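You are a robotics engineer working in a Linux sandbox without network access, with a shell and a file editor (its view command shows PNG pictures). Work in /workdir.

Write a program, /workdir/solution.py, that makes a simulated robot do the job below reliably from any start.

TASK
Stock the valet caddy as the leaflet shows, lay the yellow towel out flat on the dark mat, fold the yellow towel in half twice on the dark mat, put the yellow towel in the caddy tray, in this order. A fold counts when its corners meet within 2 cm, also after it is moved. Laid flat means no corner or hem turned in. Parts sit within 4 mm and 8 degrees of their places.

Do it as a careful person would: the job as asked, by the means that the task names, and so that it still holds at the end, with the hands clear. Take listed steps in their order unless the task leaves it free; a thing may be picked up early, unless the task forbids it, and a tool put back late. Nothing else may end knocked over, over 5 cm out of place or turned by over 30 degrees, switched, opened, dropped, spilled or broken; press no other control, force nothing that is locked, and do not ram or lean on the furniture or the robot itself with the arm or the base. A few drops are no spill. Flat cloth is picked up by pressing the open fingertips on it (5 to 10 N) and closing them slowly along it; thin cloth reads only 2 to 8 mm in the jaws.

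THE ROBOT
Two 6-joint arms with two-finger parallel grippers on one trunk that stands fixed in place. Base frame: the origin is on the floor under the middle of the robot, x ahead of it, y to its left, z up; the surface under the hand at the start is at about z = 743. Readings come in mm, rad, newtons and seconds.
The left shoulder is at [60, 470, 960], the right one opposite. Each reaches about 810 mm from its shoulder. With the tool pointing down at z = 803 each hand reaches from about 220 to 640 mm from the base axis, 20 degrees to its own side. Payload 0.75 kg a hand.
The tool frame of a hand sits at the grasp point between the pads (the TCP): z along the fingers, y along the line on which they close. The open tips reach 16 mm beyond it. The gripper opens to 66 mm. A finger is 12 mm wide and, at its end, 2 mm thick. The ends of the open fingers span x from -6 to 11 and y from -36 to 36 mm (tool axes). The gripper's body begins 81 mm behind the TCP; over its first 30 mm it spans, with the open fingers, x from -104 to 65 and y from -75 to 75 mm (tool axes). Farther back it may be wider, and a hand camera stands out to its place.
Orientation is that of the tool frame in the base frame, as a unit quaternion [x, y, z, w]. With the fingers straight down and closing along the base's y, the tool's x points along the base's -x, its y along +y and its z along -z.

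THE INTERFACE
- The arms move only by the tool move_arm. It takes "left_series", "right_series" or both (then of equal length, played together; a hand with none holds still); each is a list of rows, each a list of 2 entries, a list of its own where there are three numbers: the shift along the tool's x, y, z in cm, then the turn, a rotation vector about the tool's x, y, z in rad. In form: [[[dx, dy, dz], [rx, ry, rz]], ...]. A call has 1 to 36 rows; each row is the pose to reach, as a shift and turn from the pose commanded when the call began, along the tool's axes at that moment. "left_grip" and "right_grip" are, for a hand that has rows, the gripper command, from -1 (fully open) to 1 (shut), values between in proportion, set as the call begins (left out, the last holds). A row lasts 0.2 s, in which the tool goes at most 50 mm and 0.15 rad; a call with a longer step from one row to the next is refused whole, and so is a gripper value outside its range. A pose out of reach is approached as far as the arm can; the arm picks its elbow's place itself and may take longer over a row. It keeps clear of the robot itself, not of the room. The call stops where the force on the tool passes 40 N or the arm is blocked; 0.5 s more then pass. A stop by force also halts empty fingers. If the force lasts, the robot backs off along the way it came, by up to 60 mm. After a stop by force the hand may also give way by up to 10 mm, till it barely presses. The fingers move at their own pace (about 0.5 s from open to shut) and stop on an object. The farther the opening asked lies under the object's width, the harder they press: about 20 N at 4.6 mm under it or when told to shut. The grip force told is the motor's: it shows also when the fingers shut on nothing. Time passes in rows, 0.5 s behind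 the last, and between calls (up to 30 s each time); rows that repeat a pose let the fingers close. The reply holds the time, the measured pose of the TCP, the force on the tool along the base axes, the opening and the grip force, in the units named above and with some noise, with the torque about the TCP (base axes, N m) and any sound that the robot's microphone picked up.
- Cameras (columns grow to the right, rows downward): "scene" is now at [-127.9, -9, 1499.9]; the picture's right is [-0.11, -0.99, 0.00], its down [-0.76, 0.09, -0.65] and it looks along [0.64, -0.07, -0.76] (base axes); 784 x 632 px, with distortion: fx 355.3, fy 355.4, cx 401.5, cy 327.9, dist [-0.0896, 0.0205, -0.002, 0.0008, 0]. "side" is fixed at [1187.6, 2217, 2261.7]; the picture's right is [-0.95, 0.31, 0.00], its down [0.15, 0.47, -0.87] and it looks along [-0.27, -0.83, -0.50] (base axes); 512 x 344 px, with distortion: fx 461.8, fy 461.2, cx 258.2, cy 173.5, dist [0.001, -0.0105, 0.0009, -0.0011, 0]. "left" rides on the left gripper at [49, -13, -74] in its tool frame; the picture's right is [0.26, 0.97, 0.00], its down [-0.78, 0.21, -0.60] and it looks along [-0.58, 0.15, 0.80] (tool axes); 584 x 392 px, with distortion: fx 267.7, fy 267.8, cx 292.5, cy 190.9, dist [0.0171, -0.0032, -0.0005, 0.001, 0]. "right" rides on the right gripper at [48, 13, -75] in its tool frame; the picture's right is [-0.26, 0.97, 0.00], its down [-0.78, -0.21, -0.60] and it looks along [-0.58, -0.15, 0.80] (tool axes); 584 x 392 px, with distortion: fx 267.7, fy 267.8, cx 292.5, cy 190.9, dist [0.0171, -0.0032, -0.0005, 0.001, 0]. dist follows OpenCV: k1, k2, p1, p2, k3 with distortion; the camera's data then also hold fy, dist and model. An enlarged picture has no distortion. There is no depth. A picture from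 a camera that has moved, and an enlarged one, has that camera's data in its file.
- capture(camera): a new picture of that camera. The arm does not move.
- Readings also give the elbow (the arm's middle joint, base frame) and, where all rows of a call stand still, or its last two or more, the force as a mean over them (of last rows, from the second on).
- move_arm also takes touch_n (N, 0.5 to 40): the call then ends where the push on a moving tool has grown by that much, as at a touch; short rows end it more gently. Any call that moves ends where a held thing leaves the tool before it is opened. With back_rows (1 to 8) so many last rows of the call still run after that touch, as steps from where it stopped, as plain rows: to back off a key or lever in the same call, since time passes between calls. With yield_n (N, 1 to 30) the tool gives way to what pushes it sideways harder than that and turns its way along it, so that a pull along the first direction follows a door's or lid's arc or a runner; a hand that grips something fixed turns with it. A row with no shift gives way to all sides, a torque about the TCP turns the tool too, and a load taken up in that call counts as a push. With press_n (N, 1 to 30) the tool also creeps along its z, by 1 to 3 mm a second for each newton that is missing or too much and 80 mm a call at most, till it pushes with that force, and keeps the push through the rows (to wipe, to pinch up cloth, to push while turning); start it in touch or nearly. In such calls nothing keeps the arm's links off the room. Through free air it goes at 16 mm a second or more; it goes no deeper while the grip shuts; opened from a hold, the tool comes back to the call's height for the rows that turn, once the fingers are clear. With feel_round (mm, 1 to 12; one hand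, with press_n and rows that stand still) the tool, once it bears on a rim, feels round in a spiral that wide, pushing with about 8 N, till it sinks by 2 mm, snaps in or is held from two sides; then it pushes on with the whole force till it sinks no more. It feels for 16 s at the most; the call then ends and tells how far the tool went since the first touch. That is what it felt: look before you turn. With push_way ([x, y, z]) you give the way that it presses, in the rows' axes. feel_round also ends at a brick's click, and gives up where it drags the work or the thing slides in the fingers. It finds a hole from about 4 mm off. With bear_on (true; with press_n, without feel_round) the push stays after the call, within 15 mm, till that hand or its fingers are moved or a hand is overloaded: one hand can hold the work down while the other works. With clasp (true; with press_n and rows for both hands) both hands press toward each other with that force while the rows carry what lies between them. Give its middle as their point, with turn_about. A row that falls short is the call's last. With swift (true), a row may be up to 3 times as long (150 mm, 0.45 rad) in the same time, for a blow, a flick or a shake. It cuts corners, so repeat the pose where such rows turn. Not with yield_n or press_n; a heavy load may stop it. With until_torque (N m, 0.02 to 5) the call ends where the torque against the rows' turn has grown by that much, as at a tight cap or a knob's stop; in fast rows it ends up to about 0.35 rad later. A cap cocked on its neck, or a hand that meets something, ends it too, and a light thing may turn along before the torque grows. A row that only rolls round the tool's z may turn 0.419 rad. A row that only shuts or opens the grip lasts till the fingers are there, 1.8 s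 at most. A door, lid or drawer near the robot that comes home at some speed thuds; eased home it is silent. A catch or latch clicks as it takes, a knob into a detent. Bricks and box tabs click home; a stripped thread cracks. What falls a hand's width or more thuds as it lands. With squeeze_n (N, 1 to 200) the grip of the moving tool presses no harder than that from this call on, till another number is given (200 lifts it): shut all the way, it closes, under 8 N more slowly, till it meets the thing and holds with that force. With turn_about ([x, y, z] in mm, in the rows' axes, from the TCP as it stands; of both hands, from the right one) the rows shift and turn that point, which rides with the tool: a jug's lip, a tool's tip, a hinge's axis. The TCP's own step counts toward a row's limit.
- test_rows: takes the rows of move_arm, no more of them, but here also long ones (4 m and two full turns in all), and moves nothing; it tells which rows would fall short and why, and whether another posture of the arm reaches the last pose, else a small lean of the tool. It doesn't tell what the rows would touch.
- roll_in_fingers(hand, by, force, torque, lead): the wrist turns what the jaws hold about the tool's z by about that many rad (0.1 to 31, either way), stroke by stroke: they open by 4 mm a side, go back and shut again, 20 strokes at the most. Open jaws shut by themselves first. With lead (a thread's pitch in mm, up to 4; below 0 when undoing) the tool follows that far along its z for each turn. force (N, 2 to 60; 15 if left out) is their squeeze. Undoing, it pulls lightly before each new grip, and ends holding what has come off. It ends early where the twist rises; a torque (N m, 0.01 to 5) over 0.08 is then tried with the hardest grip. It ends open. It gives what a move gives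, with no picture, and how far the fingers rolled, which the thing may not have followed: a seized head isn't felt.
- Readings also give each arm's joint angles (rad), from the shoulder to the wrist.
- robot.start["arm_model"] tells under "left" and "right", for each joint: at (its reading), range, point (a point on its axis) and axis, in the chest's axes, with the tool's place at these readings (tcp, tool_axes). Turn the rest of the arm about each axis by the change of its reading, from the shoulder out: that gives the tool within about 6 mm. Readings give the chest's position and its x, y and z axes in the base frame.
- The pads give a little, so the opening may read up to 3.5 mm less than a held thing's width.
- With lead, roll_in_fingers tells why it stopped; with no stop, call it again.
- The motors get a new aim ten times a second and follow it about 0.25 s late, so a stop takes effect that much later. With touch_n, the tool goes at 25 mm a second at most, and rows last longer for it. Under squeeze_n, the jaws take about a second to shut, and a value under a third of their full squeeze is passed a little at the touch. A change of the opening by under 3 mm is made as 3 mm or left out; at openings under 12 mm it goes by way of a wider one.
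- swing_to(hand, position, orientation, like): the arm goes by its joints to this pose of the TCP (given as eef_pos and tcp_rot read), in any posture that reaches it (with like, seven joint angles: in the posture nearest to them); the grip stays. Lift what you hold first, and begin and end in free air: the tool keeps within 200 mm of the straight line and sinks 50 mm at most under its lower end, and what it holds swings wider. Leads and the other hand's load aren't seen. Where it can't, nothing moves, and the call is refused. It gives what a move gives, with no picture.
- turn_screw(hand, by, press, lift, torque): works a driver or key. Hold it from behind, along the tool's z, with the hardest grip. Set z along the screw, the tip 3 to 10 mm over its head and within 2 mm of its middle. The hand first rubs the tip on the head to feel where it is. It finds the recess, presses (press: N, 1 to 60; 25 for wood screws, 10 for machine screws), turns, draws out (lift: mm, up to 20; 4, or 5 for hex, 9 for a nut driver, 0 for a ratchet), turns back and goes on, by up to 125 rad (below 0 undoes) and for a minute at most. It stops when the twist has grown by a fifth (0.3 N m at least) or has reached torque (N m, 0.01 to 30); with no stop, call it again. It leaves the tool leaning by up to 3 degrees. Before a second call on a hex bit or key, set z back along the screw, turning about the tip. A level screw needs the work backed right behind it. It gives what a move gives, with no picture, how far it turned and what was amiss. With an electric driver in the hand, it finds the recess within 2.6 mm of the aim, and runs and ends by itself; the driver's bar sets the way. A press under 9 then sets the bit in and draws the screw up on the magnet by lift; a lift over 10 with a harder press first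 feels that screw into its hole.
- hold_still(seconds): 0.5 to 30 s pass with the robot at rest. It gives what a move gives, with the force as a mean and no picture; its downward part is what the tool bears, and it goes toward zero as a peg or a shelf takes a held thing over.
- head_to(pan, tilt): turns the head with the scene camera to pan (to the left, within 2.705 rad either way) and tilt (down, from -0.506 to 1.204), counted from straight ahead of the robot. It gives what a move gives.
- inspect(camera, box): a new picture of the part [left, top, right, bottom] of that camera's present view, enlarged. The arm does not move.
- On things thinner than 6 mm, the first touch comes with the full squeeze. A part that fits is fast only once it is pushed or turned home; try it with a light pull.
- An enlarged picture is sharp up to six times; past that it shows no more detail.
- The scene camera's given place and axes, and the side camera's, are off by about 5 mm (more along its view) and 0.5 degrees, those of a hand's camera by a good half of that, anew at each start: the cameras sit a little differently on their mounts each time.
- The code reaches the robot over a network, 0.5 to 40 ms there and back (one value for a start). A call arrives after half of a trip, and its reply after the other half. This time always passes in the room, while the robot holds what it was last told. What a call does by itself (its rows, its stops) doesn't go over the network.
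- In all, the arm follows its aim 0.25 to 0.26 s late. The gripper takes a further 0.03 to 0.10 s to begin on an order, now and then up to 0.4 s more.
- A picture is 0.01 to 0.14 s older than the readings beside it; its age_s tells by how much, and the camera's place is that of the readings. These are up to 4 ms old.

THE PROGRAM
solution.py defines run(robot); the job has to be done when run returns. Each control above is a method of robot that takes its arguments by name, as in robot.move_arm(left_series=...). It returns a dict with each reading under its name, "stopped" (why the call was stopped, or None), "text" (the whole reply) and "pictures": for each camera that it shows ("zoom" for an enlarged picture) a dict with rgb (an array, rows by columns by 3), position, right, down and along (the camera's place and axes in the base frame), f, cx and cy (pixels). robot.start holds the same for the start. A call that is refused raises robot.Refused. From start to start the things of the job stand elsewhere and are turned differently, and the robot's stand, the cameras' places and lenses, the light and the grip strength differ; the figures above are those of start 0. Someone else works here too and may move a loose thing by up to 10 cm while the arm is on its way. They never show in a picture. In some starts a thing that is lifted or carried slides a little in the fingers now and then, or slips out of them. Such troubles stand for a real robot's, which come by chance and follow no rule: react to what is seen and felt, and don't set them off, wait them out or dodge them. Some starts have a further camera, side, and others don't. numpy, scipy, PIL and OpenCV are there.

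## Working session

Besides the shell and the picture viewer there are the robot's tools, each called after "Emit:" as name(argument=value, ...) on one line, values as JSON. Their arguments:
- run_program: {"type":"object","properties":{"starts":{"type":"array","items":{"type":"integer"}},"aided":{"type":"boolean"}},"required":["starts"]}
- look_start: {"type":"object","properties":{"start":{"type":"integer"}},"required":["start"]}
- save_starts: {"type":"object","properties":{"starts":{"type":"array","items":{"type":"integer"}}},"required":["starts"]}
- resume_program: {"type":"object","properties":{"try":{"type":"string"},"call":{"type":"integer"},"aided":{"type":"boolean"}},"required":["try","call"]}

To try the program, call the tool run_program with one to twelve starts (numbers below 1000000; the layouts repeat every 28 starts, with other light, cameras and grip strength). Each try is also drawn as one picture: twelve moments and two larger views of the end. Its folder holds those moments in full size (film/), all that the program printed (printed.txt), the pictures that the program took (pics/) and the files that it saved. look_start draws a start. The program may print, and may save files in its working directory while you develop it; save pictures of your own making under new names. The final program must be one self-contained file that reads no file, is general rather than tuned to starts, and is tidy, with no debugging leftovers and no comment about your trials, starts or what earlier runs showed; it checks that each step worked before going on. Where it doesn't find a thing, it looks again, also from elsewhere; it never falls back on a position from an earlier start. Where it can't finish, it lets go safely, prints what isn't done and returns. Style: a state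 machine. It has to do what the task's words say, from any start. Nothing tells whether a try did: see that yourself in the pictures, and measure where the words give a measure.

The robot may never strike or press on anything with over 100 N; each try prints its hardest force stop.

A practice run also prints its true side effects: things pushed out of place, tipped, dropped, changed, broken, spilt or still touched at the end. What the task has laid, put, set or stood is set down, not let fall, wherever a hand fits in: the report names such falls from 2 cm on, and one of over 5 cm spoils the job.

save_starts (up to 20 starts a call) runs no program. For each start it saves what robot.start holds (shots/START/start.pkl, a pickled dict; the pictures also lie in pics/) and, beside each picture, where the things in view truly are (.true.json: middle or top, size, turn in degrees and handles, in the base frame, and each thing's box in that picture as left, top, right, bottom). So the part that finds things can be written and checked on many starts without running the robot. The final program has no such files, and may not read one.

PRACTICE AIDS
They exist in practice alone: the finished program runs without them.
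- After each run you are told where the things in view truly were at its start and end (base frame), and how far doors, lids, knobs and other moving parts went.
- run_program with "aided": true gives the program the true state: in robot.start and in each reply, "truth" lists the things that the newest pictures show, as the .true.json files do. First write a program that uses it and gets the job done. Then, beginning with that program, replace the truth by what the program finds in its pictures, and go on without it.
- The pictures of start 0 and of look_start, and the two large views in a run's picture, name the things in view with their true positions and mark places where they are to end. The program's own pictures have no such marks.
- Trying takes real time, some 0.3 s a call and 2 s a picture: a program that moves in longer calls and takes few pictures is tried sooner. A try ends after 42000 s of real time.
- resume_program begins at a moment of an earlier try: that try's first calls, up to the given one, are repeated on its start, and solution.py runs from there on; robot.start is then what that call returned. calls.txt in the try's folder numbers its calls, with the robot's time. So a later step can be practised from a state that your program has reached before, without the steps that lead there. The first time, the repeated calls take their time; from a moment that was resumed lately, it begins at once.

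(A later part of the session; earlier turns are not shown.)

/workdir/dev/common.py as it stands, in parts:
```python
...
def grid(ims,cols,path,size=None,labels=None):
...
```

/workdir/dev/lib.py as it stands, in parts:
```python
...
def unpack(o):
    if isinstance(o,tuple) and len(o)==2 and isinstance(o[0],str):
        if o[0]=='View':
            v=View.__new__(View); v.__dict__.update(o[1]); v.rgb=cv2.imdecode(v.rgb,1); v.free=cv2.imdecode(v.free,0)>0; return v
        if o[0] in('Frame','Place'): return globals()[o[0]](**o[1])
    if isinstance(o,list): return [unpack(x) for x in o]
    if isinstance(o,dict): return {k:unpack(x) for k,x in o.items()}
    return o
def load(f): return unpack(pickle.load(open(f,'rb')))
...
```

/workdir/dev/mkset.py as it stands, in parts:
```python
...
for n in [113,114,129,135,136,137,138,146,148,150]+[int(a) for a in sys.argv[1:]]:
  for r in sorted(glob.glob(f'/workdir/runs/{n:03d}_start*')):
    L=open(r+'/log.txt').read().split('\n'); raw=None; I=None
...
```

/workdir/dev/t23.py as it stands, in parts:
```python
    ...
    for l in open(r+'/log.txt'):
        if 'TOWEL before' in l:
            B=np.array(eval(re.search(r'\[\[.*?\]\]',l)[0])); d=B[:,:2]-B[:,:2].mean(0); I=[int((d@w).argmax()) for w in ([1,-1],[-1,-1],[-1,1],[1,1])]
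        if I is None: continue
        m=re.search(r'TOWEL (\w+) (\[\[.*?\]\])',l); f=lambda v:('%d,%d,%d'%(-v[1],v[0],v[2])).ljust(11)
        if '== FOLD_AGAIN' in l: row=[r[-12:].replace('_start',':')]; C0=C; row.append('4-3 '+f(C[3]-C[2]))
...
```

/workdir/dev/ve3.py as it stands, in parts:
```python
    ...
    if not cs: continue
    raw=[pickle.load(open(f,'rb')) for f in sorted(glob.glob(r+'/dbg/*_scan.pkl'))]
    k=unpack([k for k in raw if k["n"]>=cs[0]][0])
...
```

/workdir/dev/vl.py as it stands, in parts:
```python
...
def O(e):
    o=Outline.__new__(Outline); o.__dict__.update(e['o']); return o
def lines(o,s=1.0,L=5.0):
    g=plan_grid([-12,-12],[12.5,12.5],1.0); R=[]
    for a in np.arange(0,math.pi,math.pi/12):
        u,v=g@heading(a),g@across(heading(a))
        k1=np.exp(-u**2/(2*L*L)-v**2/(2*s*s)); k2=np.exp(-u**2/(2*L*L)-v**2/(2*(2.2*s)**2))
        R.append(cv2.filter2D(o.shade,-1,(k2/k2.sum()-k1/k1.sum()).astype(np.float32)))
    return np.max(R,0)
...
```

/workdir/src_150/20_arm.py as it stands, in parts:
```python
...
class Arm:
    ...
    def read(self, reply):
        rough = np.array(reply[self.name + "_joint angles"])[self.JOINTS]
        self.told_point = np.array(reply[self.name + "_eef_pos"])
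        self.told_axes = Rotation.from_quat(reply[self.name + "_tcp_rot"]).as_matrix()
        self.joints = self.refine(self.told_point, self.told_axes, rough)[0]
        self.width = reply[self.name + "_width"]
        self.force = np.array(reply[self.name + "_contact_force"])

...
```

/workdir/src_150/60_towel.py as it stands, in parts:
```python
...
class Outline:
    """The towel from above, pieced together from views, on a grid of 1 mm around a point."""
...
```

View /workdir/view/a.png

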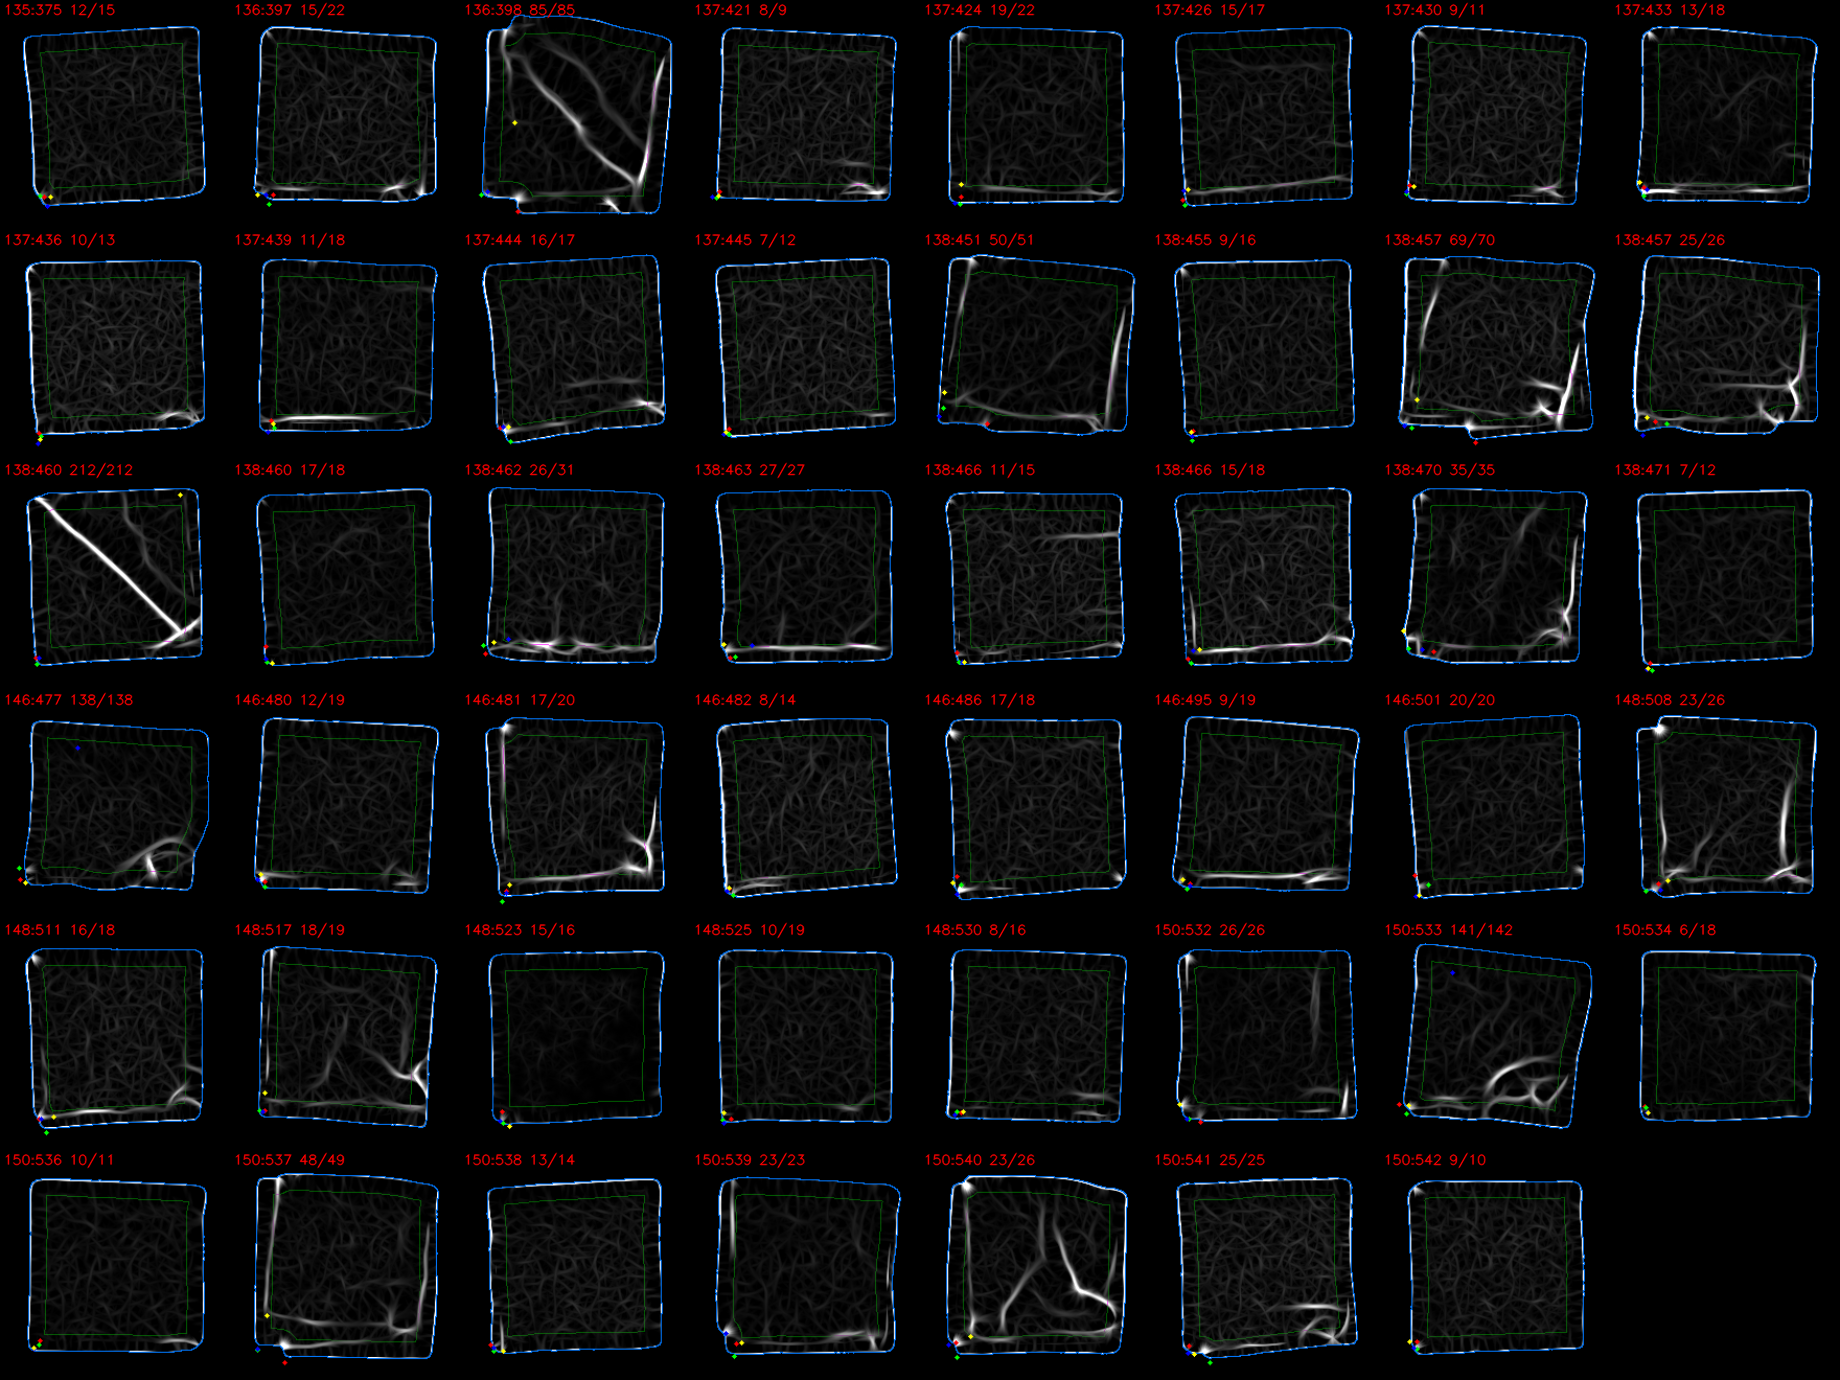

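```bash
cd /workdir/dev; cat sq.py; for r in 137 138; do python3 sq.py $r; done | cut -c1-900
```

```text
"""sq.py RUN [starts]: very short sequence of the towel states"""
import sys,re,glob
run=sys.argv[1]; starts=sys.argv[2:] or sorted((d.split('start')[1] for d in glob.glob(f'/workdir/runs/{run}_start*')),key=int)
N=dict(DRAW_OUT='D',DOUBLE='',TAKE_SECOND='',OPEN_OUT='O',IRON='I',SPREAD='S',FOLD_ONCE='F1',TURN_BACK='T',FOLD_AGAIN='F2',STOW='ST',CHECK_TRAY='C',FIND_TOWEL='')
for s in starts:
    L=open(f'/workdir/runs/{run}_start{s}/log.txt').read().split('\n'); out=[]; on=False; lk=0
    for l in L:
        m=re.match(r'\[(\d+) (\d+)s (\d+)r\] (.*)',l)
        if not m: continue
        t=m[4].strip()
        if t=='== FIND_TOWEL': on=True
        if t.startswith('=='):
            st=t[3:]
            if on and N.get(st,st): out.append(N.get(st,st))
        elif t.startswith('TOWEL scan'):
            o=float(t.split('open ')[1].split()[0])
            if o>.55: out.append(f'{m[1]}:{round(o*100)}')
        elif t.startswith('lacks') and st=='FIND_TOWEL' and '-q' not in sys.argv: out[-1]+=re.sub(r'\.0+','',t[6:])
        elif t.startswith('VARIANT laid'): out[-1]+='+-'['-' in t]
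        elif re.match('TROUBLE|CRASH',t): out.append('!'+' '.join(t.split()[-3:]))
        elif t=='end': out.append(m[3]+'r')
    print(s,' '.join(out))
421 D O 461:96 F1 MATCH_ONCE F2 MATCH_AGAIN ST C DONE 2078r
424 D O 461:94 STRETCH 493:98 F1 MATCH_ONCE F2 MATCH_AGAIN ST C DONE 2234r
425 D !catch the towel D O 502:94 STRETCH 531:96 F1 MATCH_ONCE F2 !to be seen 1897r
426 D O 471:99 F1 MATCH_ONCE F2 MATCH_AGAIN ST C DONE 2180r
428 D O 468:91 S 503:95 T 555:99 F1 MATCH_ONCE F2 MATCH_AGAIN !is not even 1951r
430 D O 479:97 F1 MATCH_ONCE F2 MATCH_AGAIN ST C !in the tray 1909r
431 D O 454:89 STRETCH 485:92 S 520:87 STRETCH 554:88 STRETCH 584:89 S 623:93 STRETCH 655:98 T 699:91 STRETCH 727:92 2011r
433 D O 463:96 STRETCH 492:99 F1 MATCH_ONCE F2 MATCH_AGAIN ST C !in the tray 2023r
436 D O 465:95 STRETCH 499:97 F1 MATCH_ONCE F2 MATCH_AGAIN ST C DONE 2184r
439 D O 474:100 F1 MATCH_ONCE F2 MATCH_AGAIN ST C DONE 2109r
444 D O 483:96 STRETCH 510:97 F1 MATCH_ONCE F2 MATCH_AGAIN ST C !too far apart 2332r
445 D O 476:93 STRETCH 506:94 STRETCH 534:96 STRETCH 570:96 F1 MATCH_ONCE F2 MATCH_AGAIN ST C !too far apart 2427r
448 D O 479:81 STRETCH 512:82 STRETCH !hands would meet 524:82 STRETCH 560:85 STRETCH 586:85 D !it was laid D !by a corner D O 724:95 STRETCH 757:92 STRETCH 788:88 STRETCH 821:89 STRETCH 852:92 STRETCH 886:92 S 925:94 T 978:85 STRETCH 1006:85 STRETCH 1034:84 STRETCH 1065:84 STRETCH 1097:84 S 1135:88 STRETCH 1166:91 STRETCH 1196:94 T 1234:87 STRETCH 1264:86 STRETCH 1292:86 STRETCH 1322:86 STRETCH 1354:86 STRETCH 1388:87 4126r
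450 D O 462:99 F1 MATCH_ONCE F2 !to be seen D !catch the towel D !catch the towel D !it was laid D O 771:88 STRETCH 802:89 STRETCH 830:94 STRETCH 864:95 S 905:94 T 946:98 STRETCH 975:98 STRETCH 1006:96 STRETCH 1036:99 STRETCH 1069:98 S 1104:95 T 1164:91 STRETCH 1197:95 STRETCH 1228:95 S 1263:93 T 1300:98 STRETCH 1333:98 STRETCH 1364:96 STRETCH 1392:96 4325r
451 D O 490:93 STRETCH 523:97 F1 MATCH_ONCE F2 MATCH_AGAIN ST C !in the tray D D !catch the towel D !by a corner D !it was laid D !towel stands out D O 940:90 STRETCH 969:90 STRETCH 998:90 STRETCH 1030:90 STRETCH 1060:92 STRETCH 1090:92 S 1133:95 T 1171:87 STRETCH 1205:92 STRETCH 1241:94 STRETCH 1273:94 STRETCH 1307:93 4004r
455 D O 458:94 STRETCH 487:95 STRETCH 519:97 F1 MATCH_ONCE F2 MATCH_AGAIN ST C DONE D D !by a corner D O 912:93 STRETCH 944:92 STRETCH 976:92 STRETCH 1005:93 STRETCH 1035:93 S 1073:90 STRETCH 1110:91 STRETCH 1138:85 STRETCH 1169:87 STRETCH 1204:89 S 1246:94 T 1286:99 F1 MATCH_ONCE 4352r
457 D O 474:92 STRETCH 506:97 STRETCH 540:97 F1 MATCH_ONCE F2 MATCH_AGAIN ST C DONE D D O 874:95 STRETCH 904:95 STRETCH !hands would meet 916:95 STRETCH 944:96 S 983:95 T !out of reach 1000:95 STRETCH 1036:95 S 1073:95 T !out of reach 1092:95 STRETCH 1126:95 S 1165:96 T !out of reach 1182:96 STRETCH 1214:97 STRETCH 1248:97 F1 MATCH_ONCE F2 MATCH_AGAIN ST C DONE 4448r
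460 D O 467:97 F1 MATCH_ONCE F2 MATCH_AGAIN ST C DONE D D !it was laid D O 804:99 F1 MATCH_ONCE F2 !to be seen D !hand fell short D O 1087:98 F1 MATCH_ONCE F2 MATCH_AGAIN ST C DONE 4568r
462 D O 463:88 STRETCH 497:91 STRETCH 529:96 S 570:92 STRETCH 603:92 STRETCH 635:95 T 682:94 STRETCH 716:94 STRETCH 747:96 S 782:94 STRETCH 813:98 F1 MATCH_ONCE F2 MATCH_AGAIN ST C !too far apart D D !it was laid D O 1209:89 STRETCH 1239:89 STRETCH 1271:89 STRETCH 1299:87 STRETCH 1330:88 4119r
463 !where it was D O 512:97 STRETCH 544:99 F1 MATCH_ONCE F2 MATCH_AGAIN ST C DONE D D !towel stands out D O 963:91 STRETCH 993:92 STRETCH 1023:92 STRETCH 1054:93 STRETCH 1085:92 S 1123:94 STRETCH 1161:96 T 1201:91 STRETCH 1232:90 STRETCH 1258:97 F1 MATCH_ONCE 4204r
465 !in the fingers !where it was !where it was !where it was !where it was !to be seen !where it was 698r
466 D O 466:99 F1 MATCH_ONCE F2 MATCH_AGAIN ST C !in the tray D D O 747:92 STRETCH 783:91 STRETCH 816:89 STRETCH 850:91 STRETCH 879:93 STRETCH 909:95 S 955:95 T 997:82 STRETCH !hands would meet 1009:82 STRETCH 1039:84 STRETCH 1068:80 STRETCH 1095:79 STRETCH !hands would meet 1108:79 S 1149:90 STRETCH 1181:96 T 1217:98 F1 MATCH_ONCE F2 MATCH_AGAIN ST C !in the tray 4095r
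470 D O 472:81 STRETCH 504:86 STRETCH 539:91 STRETCH 573:94 S 613:90 STRETCH 648:91 STRETCH 681:93 S 720:98 T 759:88 STRETCH !hands would meet 769:88 STRETCH 796:91 STRETCH 825:92 S 862:89 STRETCH 893:80 STRETCH 924:82 STRETCH 955:82 D O 1041:97 F1 MATCH_ONCE F2 MATCH_AGAIN ST C DONE 3889r
471 D O 460:99 F1 MATCH_ONCE F2 MATCH_AGAIN ST C DONE D D !it was laid D !by a corner D O 838:87 STRETCH 870:91 STRETCH 903:91 STRETCH 936:93 S 972:94 STRETCH 1003:93 T 1053:95 STRETCH 1086:95 STRETCH 1120:97 S 1159:94 T 1198:98 STRETCH 1229:95 STRETCH 1260:96 S 1295:96 F1 MATCH_ONCE 4367r
```

```bash
cd /workdir/dev; for r in 146 148 150; do python3 sq.py $r; done | cut -c1-600
```

```text
477 D O 453:100 F1 MATCH_ONCE F2 MATCH_AGAIN ST C DONE 1992r
479 D O 502:93 STRETCH 527:97 F1 MATCH_ONCE !is turned in 1705r
480 D O 464:95 STRETCH 496:99 F1 MATCH_ONCE F2 MATCH_AGAIN ST C DONE 2124r
481 D O 474:94 STRETCH 504:95 STRETCH 531:98 F1 MATCH_ONCE F2 MATCH_AGAIN ST C DONE 2250r
482 D O 465:100 F1 MATCH_ONCE F2 MATCH_AGAIN ST C DONE 2190r
485 !in the fingers !in the fingers !where it was !in the fingers !where it was !where it was !where it was !where it was !where it was 879r
486 !to be seen D O 502:99 F1 MATCH_ONCE F2 MATCH_AGAIN ST C DONE 2266r
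489 !in its hole D O 533:99 STRETCH 568:96 STRETCH 605:96 S 640:97 F1 MATCH_ONCE !too far apart 2039r
492 D O 457:98 F1 MATCH_ONCE F2 MATCH_AGAIN !is not even 1722r
495 D O 465:99 F1 MATCH_ONCE F2 MATCH_AGAIN ST C DONE 2125r
496 D O 466:98 F1 MATCH_ONCE !too far apart D O 669:88 STRETCH 700:88 STRETCH 728:79 STRETCH 755:84 STRETCH 784:87 STRETCH 812:91 2488r
501 D O 467:99 F1 MATCH_ONCE F2 MATCH_AGAIN ST C DONE 2124r
505 D O 450:78 STRETCH 484:80 STRETCH 514:81 STRETCH 544:81 S 585:81 STRETCH 618:85 STRETCH 650:90 S 691:88 STRETCH 724:88 STRETCH 755:88 STRETCH 788:89 2401r
507 D O 521:96 STRETCH 551:99 F1 MATCH_ONCE F2 !the towel's end 1775r
508 D O 473:99 STRETCH 502:94 STRETCH 532:95 S 573:96 T 611:99 STRETCH 638:100 F1 MATCH_ONCE F2 MATCH_AGAIN ST C !to be seen 2506r
509 D !by a corner D !catch the towel D !it was laid D !by a corner D O 1761r
511 D O 464:100 F1 MATCH_ONCE F2 MATCH_AGAIN ST C DONE 2042r
517 !in its hole D O 519:99 F1 MATCH_ONCE F2 MATCH_AGAIN ST C DONE 2046r
519 !where it was D O 490:93 STRETCH 524:92 STRETCH 557:86 STRETCH 590:89 STRETCH 620:90 STRETCH 653:92 S 692:90 STRETCH 726:94 T 765:83 STRETCH 794:85 STRETCH !hands would meet 809:85 STRETCH 840:85 STRETCH 869:86 2488r
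521 D O 488:93 STRETCH 522:93 STRETCH 553:91 STRETCH 588:93 S 629:91 STRETCH 668:98 T !out of reach 680:98 S 715:98 F1 MATCH_ONCE 2435r
523 D O 456:97 STRETCH 487:97 STRETCH 518:98 STRETCH 553:98 F1 MATCH_ONCE F2 MATCH_AGAIN ST C DONE 2313r
525 D O 464:97 F1 MATCH_ONCE F2 MATCH_AGAIN ST C DONE 2027r
530 D O 453:98 F1 MATCH_ONCE F2 MATCH_AGAIN ST C DONE 2001r
531 D O 469:85 STRETCH 499:88 STRETCH 528:91 STRETCH 556:91 STRETCH 587:92 S 628:93 STRETCH 663:98 T !out of reach 673:98 S 714:97 T 752:100 F1 MATCH_ONCE 2543r
532 D !it was laid D !catch the towel D !it was laid D !by a corner D !catch the towel D O 567:99 F1 MATCH_ONCE F2 MATCH_AGAIN ST C DONE 2582r
533 D O 459:91 STRETCH 491:96 STRETCH 521:98 F1 MATCH_ONCE F2 MATCH_AGAIN ST C DONE 2403r
534 !in the fingers D O 503:99 STROKE 526:99 F1 MATCH_ONCE F2 MATCH_AGAIN ST C DONE 2459r
535 D !it was laid D !by a corner D O 598:92 STRETCH 630:92 STRETCH 664:92 STRETCH 696:90 S 733:90 STRETCH 767:96 T 806:84 2327r
536 D O 467:98 F1 MATCH_ONCE F2 MATCH_AGAIN ST C DONE 2127r
537 D O 464:92 STRETCH 489:97 F1 MATCH_ONCE F2 MATCH_AGAIN ST C DONE 2162r
538 D O 476:100 F1 MATCH_ONCE F2 MATCH_AGAIN ST C DONE 2273r
539 D O 464:98 F1 MATCH_ONCE F2 MATCH_AGAIN ST C DONE 2172r
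540 !the measured one D O 502:95 STRETCH 534:99 F1 MATCH_ONCE F2 MATCH_AGAIN ST C DONE 2236r
541 D O 466:94 STRETCH 501:98 F1 MATCH_ONCE F2 MATCH_AGAIN ST C DONE 2285r
542 D O 474:97 F1 MATCH_ONCE F2 MATCH_AGAIN ST C DONE 2015r
543 D O 469:99 F1 MATCH_ONCE F2 MATCH_AGAIN !is not even MATCH_AGAIN !is not even MATCH_AGAIN !is not even 1758r
```

```bash
cd /workdir; grep -l -i "swift\|shake" -r exp src_* dev/*.py 2>/dev/null | head -20; grep -l "swift" runs/*/calls.txt 2>/dev/null | sed 's/_start.*//' | sort | uniq -c; ls; ls exp | tr '\n' ' '
```

```text
dev
exp
pics
runs
shots
solution.py
src
src_044
src_046
src_047
src_048
src_081
src_089
src_094
src_110
src_113
src_114
src_117
src_129
src_135
src_136
src_137
src_138
src_146
src_148
src_150
start0
view
base.py c1.py c2.py cl.py cm.py e1.py e2.py e2b.py e3.py e4.py e5.py full.py p1.py res.py s1.py s2.py s3.py s4.py s5.py s6.py s7.py s8.py stock.py t1.py t2.py tw.py v.py x.py x1.py x10.py x2.py x3.py x4.py x5.py x6.py x7.py x8.py x9.py x_105.py x_old.py y1.py y2.py z1.py z2.py z3.py 
```

```bash
cd /workdir; cat src/20_arm.py | sed -n 130,349p
```

```text
            for outward in np.arange(0.0, 0.9, 0.1):
                lean = outward * heading(azimuth) - 0.3 * heading(azimuth + roll)
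                place = self.aimed(target, distance, azimuth + roll, lean)
                if place.point[2] > lowest and self.reaches(place, self.aimed(target, distance, azimuth + roll, 0.9 * lean)):
                    found.append((outward + 0.05 * abs(place.yaw - self.place.yaw), place))
                    break
        return [place for _, place in sorted(found, key=lambda pair: pair[0])]

    def within_reach(self, place):
        """A place in free air, leaning further out or in if that is needed to reach it."""
        way = unit(place.point[:2] - self.shoulder[:2])
        for angle in sorted(0.05 * np.arange(-10, 29), key=lambda angle: abs(angle - 0.01)):
            leant = replace(place, lean=place.lean + way * angle)
            if self.reaches(leant, leant.shifted(at(way * 8, 0.0))):
                return leant
        raise Trouble(f"the {self.name} hand does not reach {np.round(place.point)}")


FELL_SHORT = "a hand fell short"
SIGHT_LINE = np.array([-0.32, 0.0, 0.947])      # in the tool's axes
# A finger's cross sections in the tool's axes: z, its extent in x, and in y beyond the pad.
FINGER_SECTIONS = [(17.0, (-5.0, 7.0), (0.0, 3.0)),
                   (-14.0, (-8.0, 15.0), (0.0, 14.0)),
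                   (-36.0, (-11.0, 17.0), (0.0, 38.0)),
                   (-70.0, (-16.0, 15.0), (0.0, 36.0))]
# The gripper's body as boxes in the tool's axes: its rail, its motor, its stalk and the camera.
BODY = np.array([[[-25.0, -75.0, -111.0], [42.0, 75.0, -81.0]],
                 [[-28.0, -40.0, -170.0], [28.0, 40.0, -111.0]],
                 [[-104.0, -25.0, -150.0], [-28.0, 25.0, -95.0]],
                 [[35.0, -25.0, -90.0], [65.0, 25.0, -62.0]]])
BODY_POINTS = np.array([point for box in BODY for point in itertools.product(*np.linspace(*box, 6).T)])


def hands_apart(first, second):
    """The gap between the bodies of two hands at their places."""
    points = np.vstack([a.local(b.world(BODY_POINTS)) for a, b in ((first, second), (second, first))])[:, None]
    return float(length(np.maximum(BODY[:, 0] - points, points - BODY[:, 1]).clip(0)).min())


class Rig:
    """The robot's controls in terms of true places."""

    def __init__(self, robot):
        self.robot, self.time = robot, robot.start["time"]
        self.left, self.right = self.arms = [Arm(name, robot.start) for name in ("left", "right")]

    def other(self, arm):
        return self.right if arm is self.left else self.left

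    def _read(self, reply):
        self.time = reply["time"]
        for arm in self.arms:
            arm.read(reply)
        return reply

    def wait(self, seconds):
        self._read(self.robot.hold_still(seconds=seconds))

    @staticmethod
    def _steps(paths, speed):
        """The paths cut into rows, with the same number of rows for each arm."""
        steps = {arm: [] for arm in paths}
        starts = {arm: arm.place for arm in paths}
        for goals in zip(*paths.values()):
            goals = dict(zip(paths, goals))
            count = max(max(length(goal.point - starts[arm].point),
                            330 * length(turn_of(goal.axes @ starts[arm].axes.T)),
                            330 * abs(goal.yaw - starts[arm].yaw))
                        for arm, goal in goals.items()) / (0.2 * speed)
            count = max(1, math.ceil(count))
            for arm, goal in goals.items():
                steps[arm] += [starts[arm].toward(goal, (i + 1) / count) for i in range(count)]
            starts = goals
        return steps

    def _keep_apart(self, ways):
        now = {arm: arm.place for arm in self.arms}
        least = min(5.0, hands_apart(*now.values()) - 2)
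        for places in zip(*ways.values()):
            if hands_apart(*{**now, **dict(zip(ways, places))}.values()) < least:
                raise Trouble("the hands would meet")

    def move(self, paths, speed=200.0, opening=None, pause=0, **options):
        """Takes each arm through its places (mm a second); returns why it stopped, or None."""
        paths = {arm: path if isinstance(path, list) else [path] for arm, path in paths.items()}
        plans, ways = {}, self._steps(paths, speed)
        self._keep_apart(ways)
        for arm, steps in ways.items():
            plans[arm] = [arm.solve(step, slack=0.1) for step in steps + steps[-1:] * pause]
            if any(joints is None for joints in plans[arm]):
                raise Trouble(f"a way is out of the {arm.name} hand's reach")
        first, count = 0, len(next(iter(plans.values())))
        while first < count:
            call = dict(options)
            lags = {}
            for arm, plan in plans.items():
                call[arm.name + "_series"], lags[arm] = self._rows(arm, plan[first:first + 36])
            stopped = self._call(call, plans, opening)
            for arm, lag in lags.items():
                arm.lag = lag * (0.0 if stopped else 1.0)
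            brushed = re.search(r"row (\d+).*left the tool", stopped or "")
            if stopped and (not brushed or any(arm.load for arm in plans)):
                return stopped
            first += max(1, int(brushed[1]) - 1) if brushed else 36     # cloth that slides off is no hindrance
        short = any(length(arm.place.point - path[-1].point) > 25 for arm, path in paths.items())
        return FELL_SHORT if short else None

    @staticmethod
    def _rows(arm, plan):
        """Rows that lead the joints by their friction's lag, and the lag at their end."""
        origin, axes, _ = arm.forward(arm.joints + arm.lag)
        rows, lag, last = [], arm.lag, arm.joints
        shift, turn = np.zeros(3), np.eye(3)
        for joints in plan:
            lag, last = arm.lag_after(lag, joints - last), joints
            tcp, tool, _ = arm.forward(joints + lag)
            step, swing = axes.T @ (tcp - origin) - shift, turn_of(turn.T @ axes.T @ tool)
            share = 1 / max(1.0, length(step) / 49, length(swing) / 0.147)
            shift, turn = shift + share * step, turn @ turned(share * swing)
            rows.append([(shift / 10).tolist(), turn_of(turn).tolist()])
        return rows, lag

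    def _call(self, call, arms, opening):
        if opening is not None:
            for arm in arms:
                call[arm.name + "_grip"] = float(np.clip(1 - 2 * opening / FULL_OPENING, -1, 1))
                arm.shut = opening == 0
        try:
            return self._read(self.robot.move_arm(**call))["stopped"]
        except self.robot.Refused as refusal:
            raise Trouble(f"a move was refused: {refusal}") from None

    def allows(self, arm, place):
        """Whether the robot lets a hand go straight to a place, which may be near its own deck."""
        origin, axes, _ = arm.forward(arm.joints + arm.lag)
        joints = arm.solve(place, slack=0.1)
        if joints is None:
            return False
        tcp, tool, _ = arm.forward(joints)
        row = [(axes.T @ (tcp - origin) / 10).tolist(), turn_of(axes.T @ tool).tolist()]
        return "fall short" not in self.robot.test_rows(**{arm.name + "_series": [row]})["text"]

    def stay(self, arms, rows=1, opening=None, **options):
        """Rows that stand still, to work the fingers or to press."""
        call = {arm.name + "_series": [[[0, 0, 0], [0, 0, 0]]] * rows for arm in arms}
        return self._call({**call, **options}, arms, opening)

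    def press(self, shifts, force, rows, opening=None, **options):
        """Presses hands down while each slides by its shift in all but the last two rows."""
        call, shares = {"press_n": force}, np.minimum(np.arange(1, rows + 1) / (rows - 2), 1.0)
        for arm, shift in shifts.items():
            step = at(shift, 0.0) @ arm.told_axes
            call[arm.name + "_series"] = [[(share * step / 10).tolist(), [0, 0, 0]] for share in shares]
        call["push_way"] = unit(sum(-UP @ arm.told_axes for arm in shifts)).tolist()
        return self._call({**call, **options}, list(shifts), opening)

    def go(self, paths, **options):
        """A move that has to reach its end."""
        stopped = self.move(paths, **options)
        if stopped == FELL_SHORT:       # as after pressing, which leaves the command deep under the hand
            stopped = self.move({arm: path[-1] if isinstance(path, list) else path for arm, path in paths.items()}, **options)
        if stopped:
            raise Trouble(f"a move ended early: {stopped}")

    def settle(self, arm, goal, spot=np.zeros(3), within=1.0, tries=3):
        """Corrects sideways until a spot that rides with the tool stands where the goal has it."""
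        for _ in range(tries):
            here = arm.place
            miss = (goal.world(spot) - here.world(spot))[:2]
            trace('  settle', miss, here.point[2] - goal.point[2], length(here.lean - goal.lean) * 1000)  # dev
            if length(miss) < within:
                return
            self.go({arm: here.shifted(at(0.8 * miss, -0.7))}, pause=3)

    def travel(self, arm, goal, height=TRAVEL_Z, **options):
        """Goes up, over and down to a place."""
        here = arm.place
        path = [goal]
        if goal.point[2] < height - 5:
            path.insert(0, arm.within_reach(goal.at_height(height)))
        if here.point[2] < height - 15:
            path.insert(0, arm.within_reach(here.at_height(height)))
        self.go({arm: path}, **options)

    def step_clear(self, arm):
        """Takes a hand a step away from the other, in the best way that is free."""
        there = self.other(arm).place
        steps = [arm.place.shifted(at(90 * way, 25.0)) for way in heading(arm.side * np.linspace(0, math.pi, 7))]
        for step in sorted(steps, key=lambda step: -hands_apart(step, there)):
            with suppress(Trouble):
                if clearance(arm.within_reach(step), arm.width, arm.obstacles) > 5:
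                    return self.go({arm: arm.within_reach(step)})

    def rest(self, arm):
        """Draws a hand back to its own side, out of the other's way."""
        goal = Place(at(arm.shoulder[:2] + [270.0, 0.0], TRAVEL_Z + 40), 0.0)
        if hands_apart(arm.place.at_height(self.other(arm).place.point[2]), self.other(arm).place) < 60:
            self.step_clear(arm)
        if length(arm.place.point - goal.point) > 60:
            self.travel(arm, goal)

    def _true_view(self, arm, picture):
        view = View(picture)
        view.rgb = cv2.transform(view.rgb, np.diag(arm.gains))
        view.joints, view.eye = arm.joints, arm.eye(view)
        view.origin, view.axes = arm.camera(arm.joints, view.eye, arm.offsets, arm.mount)
        return view.behind([arm.place.world(outline) for outline in arm.finger_outlines()])

    def look(self, arm):
        return self._true_view(arm, self.robot.capture(camera=arm.name)["pictures"][arm.name])

    def enlarge(self, arm, view, points, margin=0.0):
        """An enlarged picture of the part of a present view that holds the points."""
        pixels = view.project(points).reshape(-1, 2)
        low = np.clip(pixels.min(0) - margin, 0, view.size - 12)
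        high = np.clip(pixels.max(0) + margin, low + 10, view.size - 1)
        reply = self.robot.inspect(camera=arm.name, box=[int(v) for v in (*low, *high)])
        return self._true_view(arm, reply["pictures"]["zoom"])
```

```bash
cd /workdir; for d in src_094 src_110 src_113 src_114 src_117 src_129; do echo "--- $d"; grep -n "match_corner\|match_edges" $d/9*.py; done; grep -n "match_corner\|match_edges" exp/*.py | grep -v res.py | cut -c1-170 | head -20; grep -c "SWEEP" runs/1[0-3]*/log.txt | grep -v ":0" | sed 's/_start.*//' | uniq -c; awk '/def match_once/,/return State/' src_114/90_towel_job.py
```

```text
--- src_094
--- src_110
--- src_113
--- src_114
--- src_117
262:            match_corner(rig, rig.right, *self.towel.corner(number), MAT_Z + 2 * LAYER, overhang)
338:        match_corner(rig, rig.right, corner, outwards, level, [-2, 0])
400:            match_corner(rig, arm, *self.towel.corner(number), TRAY_Z + 4 * LAYER, [-3, -3])
--- src_129
src_129/90_towel_job.py:264:            slack = match_edges(rig, arm, over_corner(arm, corner, outwards, level), side[None], 0.0)[0]
src_129/90_towel_job.py:347:        if VARIANT(self) % 2: match_edges(rig, rig.right, over_corner(rig.right, corner, outwards, level), outwards, -3.0)  # dev
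src_129/90_towel_job.py:411:            match_edges(rig, arm, over_corner(arm, corner, outwards, TRAY_Z + 4 * LAYER), outwards, -4.0)
      1 runs/116
      1 runs/120
      1 runs/126
      1 runs/128
     11 runs/129
      6 runs/135
      5 runs/136
     11 runs/137
     10 runs/138
```

```bash
cd /workdir/dev; cat > mks.py <<'E'
from lib import *
import re
out=[]
for n in [137,138,146,148,150]:
  for r in sorted(glob.glob(f'/workdir/runs/{n:03d}_start*')):
    L=open(r+'/log.txt').read().split('\n'); raw=None; I=None
    for l in L:
        if 'TOWEL before' in l:
            B=np.array(eval(re.search(r'\[\[.*?\]\]',l)[0])); d=B[:,:2]-B[:,:2].mean(0); I=[int((d@w).argmax()) for w in ([1,-1],[-1,-1],[-1,1],[1,1])]
        m=re.search(r'TOWEL (\w+) (\[\[.*?\]\])',l)
        if m and I: C=np.array(eval(m[2]))[I]; tag=m[1]
        if I and '] measures' in l and tag in('turned','swept','matched'):
            c=int(l[1:].split()[0])
            raw=raw or [pickle.load(open(f,'rb')) for f in sorted(glob.glob(r+'/dbg/*_scan.pkl'))]
            kk=[k for k in raw if c-3<=k['n']<=c]
            if kk:
                k=unpack(kk[-1]); o=Outline(k['obj'],C[:,:2].mean(0)+[0,80],200); o.views=None
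                out.append(dict(run=r[-12:].replace('_start',':'),tag='laid' if tag=='turned' else 'swept',C=C,o={a:(b.astype(np.float32) if a=='shade' else b) for a,b in o.__dict__.items()}))
            tag=''
pickle.dump(out,open('/tmp/strips.pkl','wb')); print(Counter(e['tag'] for e in out))
E
time python3 mks.py
cat > vs.py <<'E'
from vl import *
ims=[];lab=[]
for e in pickle.load(open('/tmp/strips.pkl','rb')):
    if e['tag']!=sys.argv[1] or not int(sys.argv[2])<=int(e['run'][:3])<=int(sys.argv[3]): continue
    o=O(e); r=lines(o,1.2,7); d=ndimage.distance_transform_edt(o.mask)
    im=np.dstack([np.clip(r/0.025,0,1)*255*o.mask]*3); im[(d>0)&(d<1.5)]=(0,120,255)
    C=e['C']; im=im.astype(np.uint8).copy(); f=lambda v:'%d,%d'%(-v[1],v[0])
    for i,p in enumerate(C):
        a=p[:2]-o.low; cv2.circle(im,(int(a[1]),int(a[0])),2,[(255,0,0),(0,255,0),(255,0,255),(255,255,0)][i],-1)
    ims.append(np.ascontiguousarray(im[15:385,90:300][::-1,::-1])); lab.append('%s n%s f%s'%(e['run'][4:],f(C[2]-C[3]),f(C[1]-C[0])))
grid(ims,9,'/workdir/view/a.png',size=(210,370),labels=lab)
E
python3 vs.py swept 146 150
```

```text
Counter({'laid': 59, 'swept': 56})
real	0m14.293s
user	0m11.780s
sys	0m2.767s
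```

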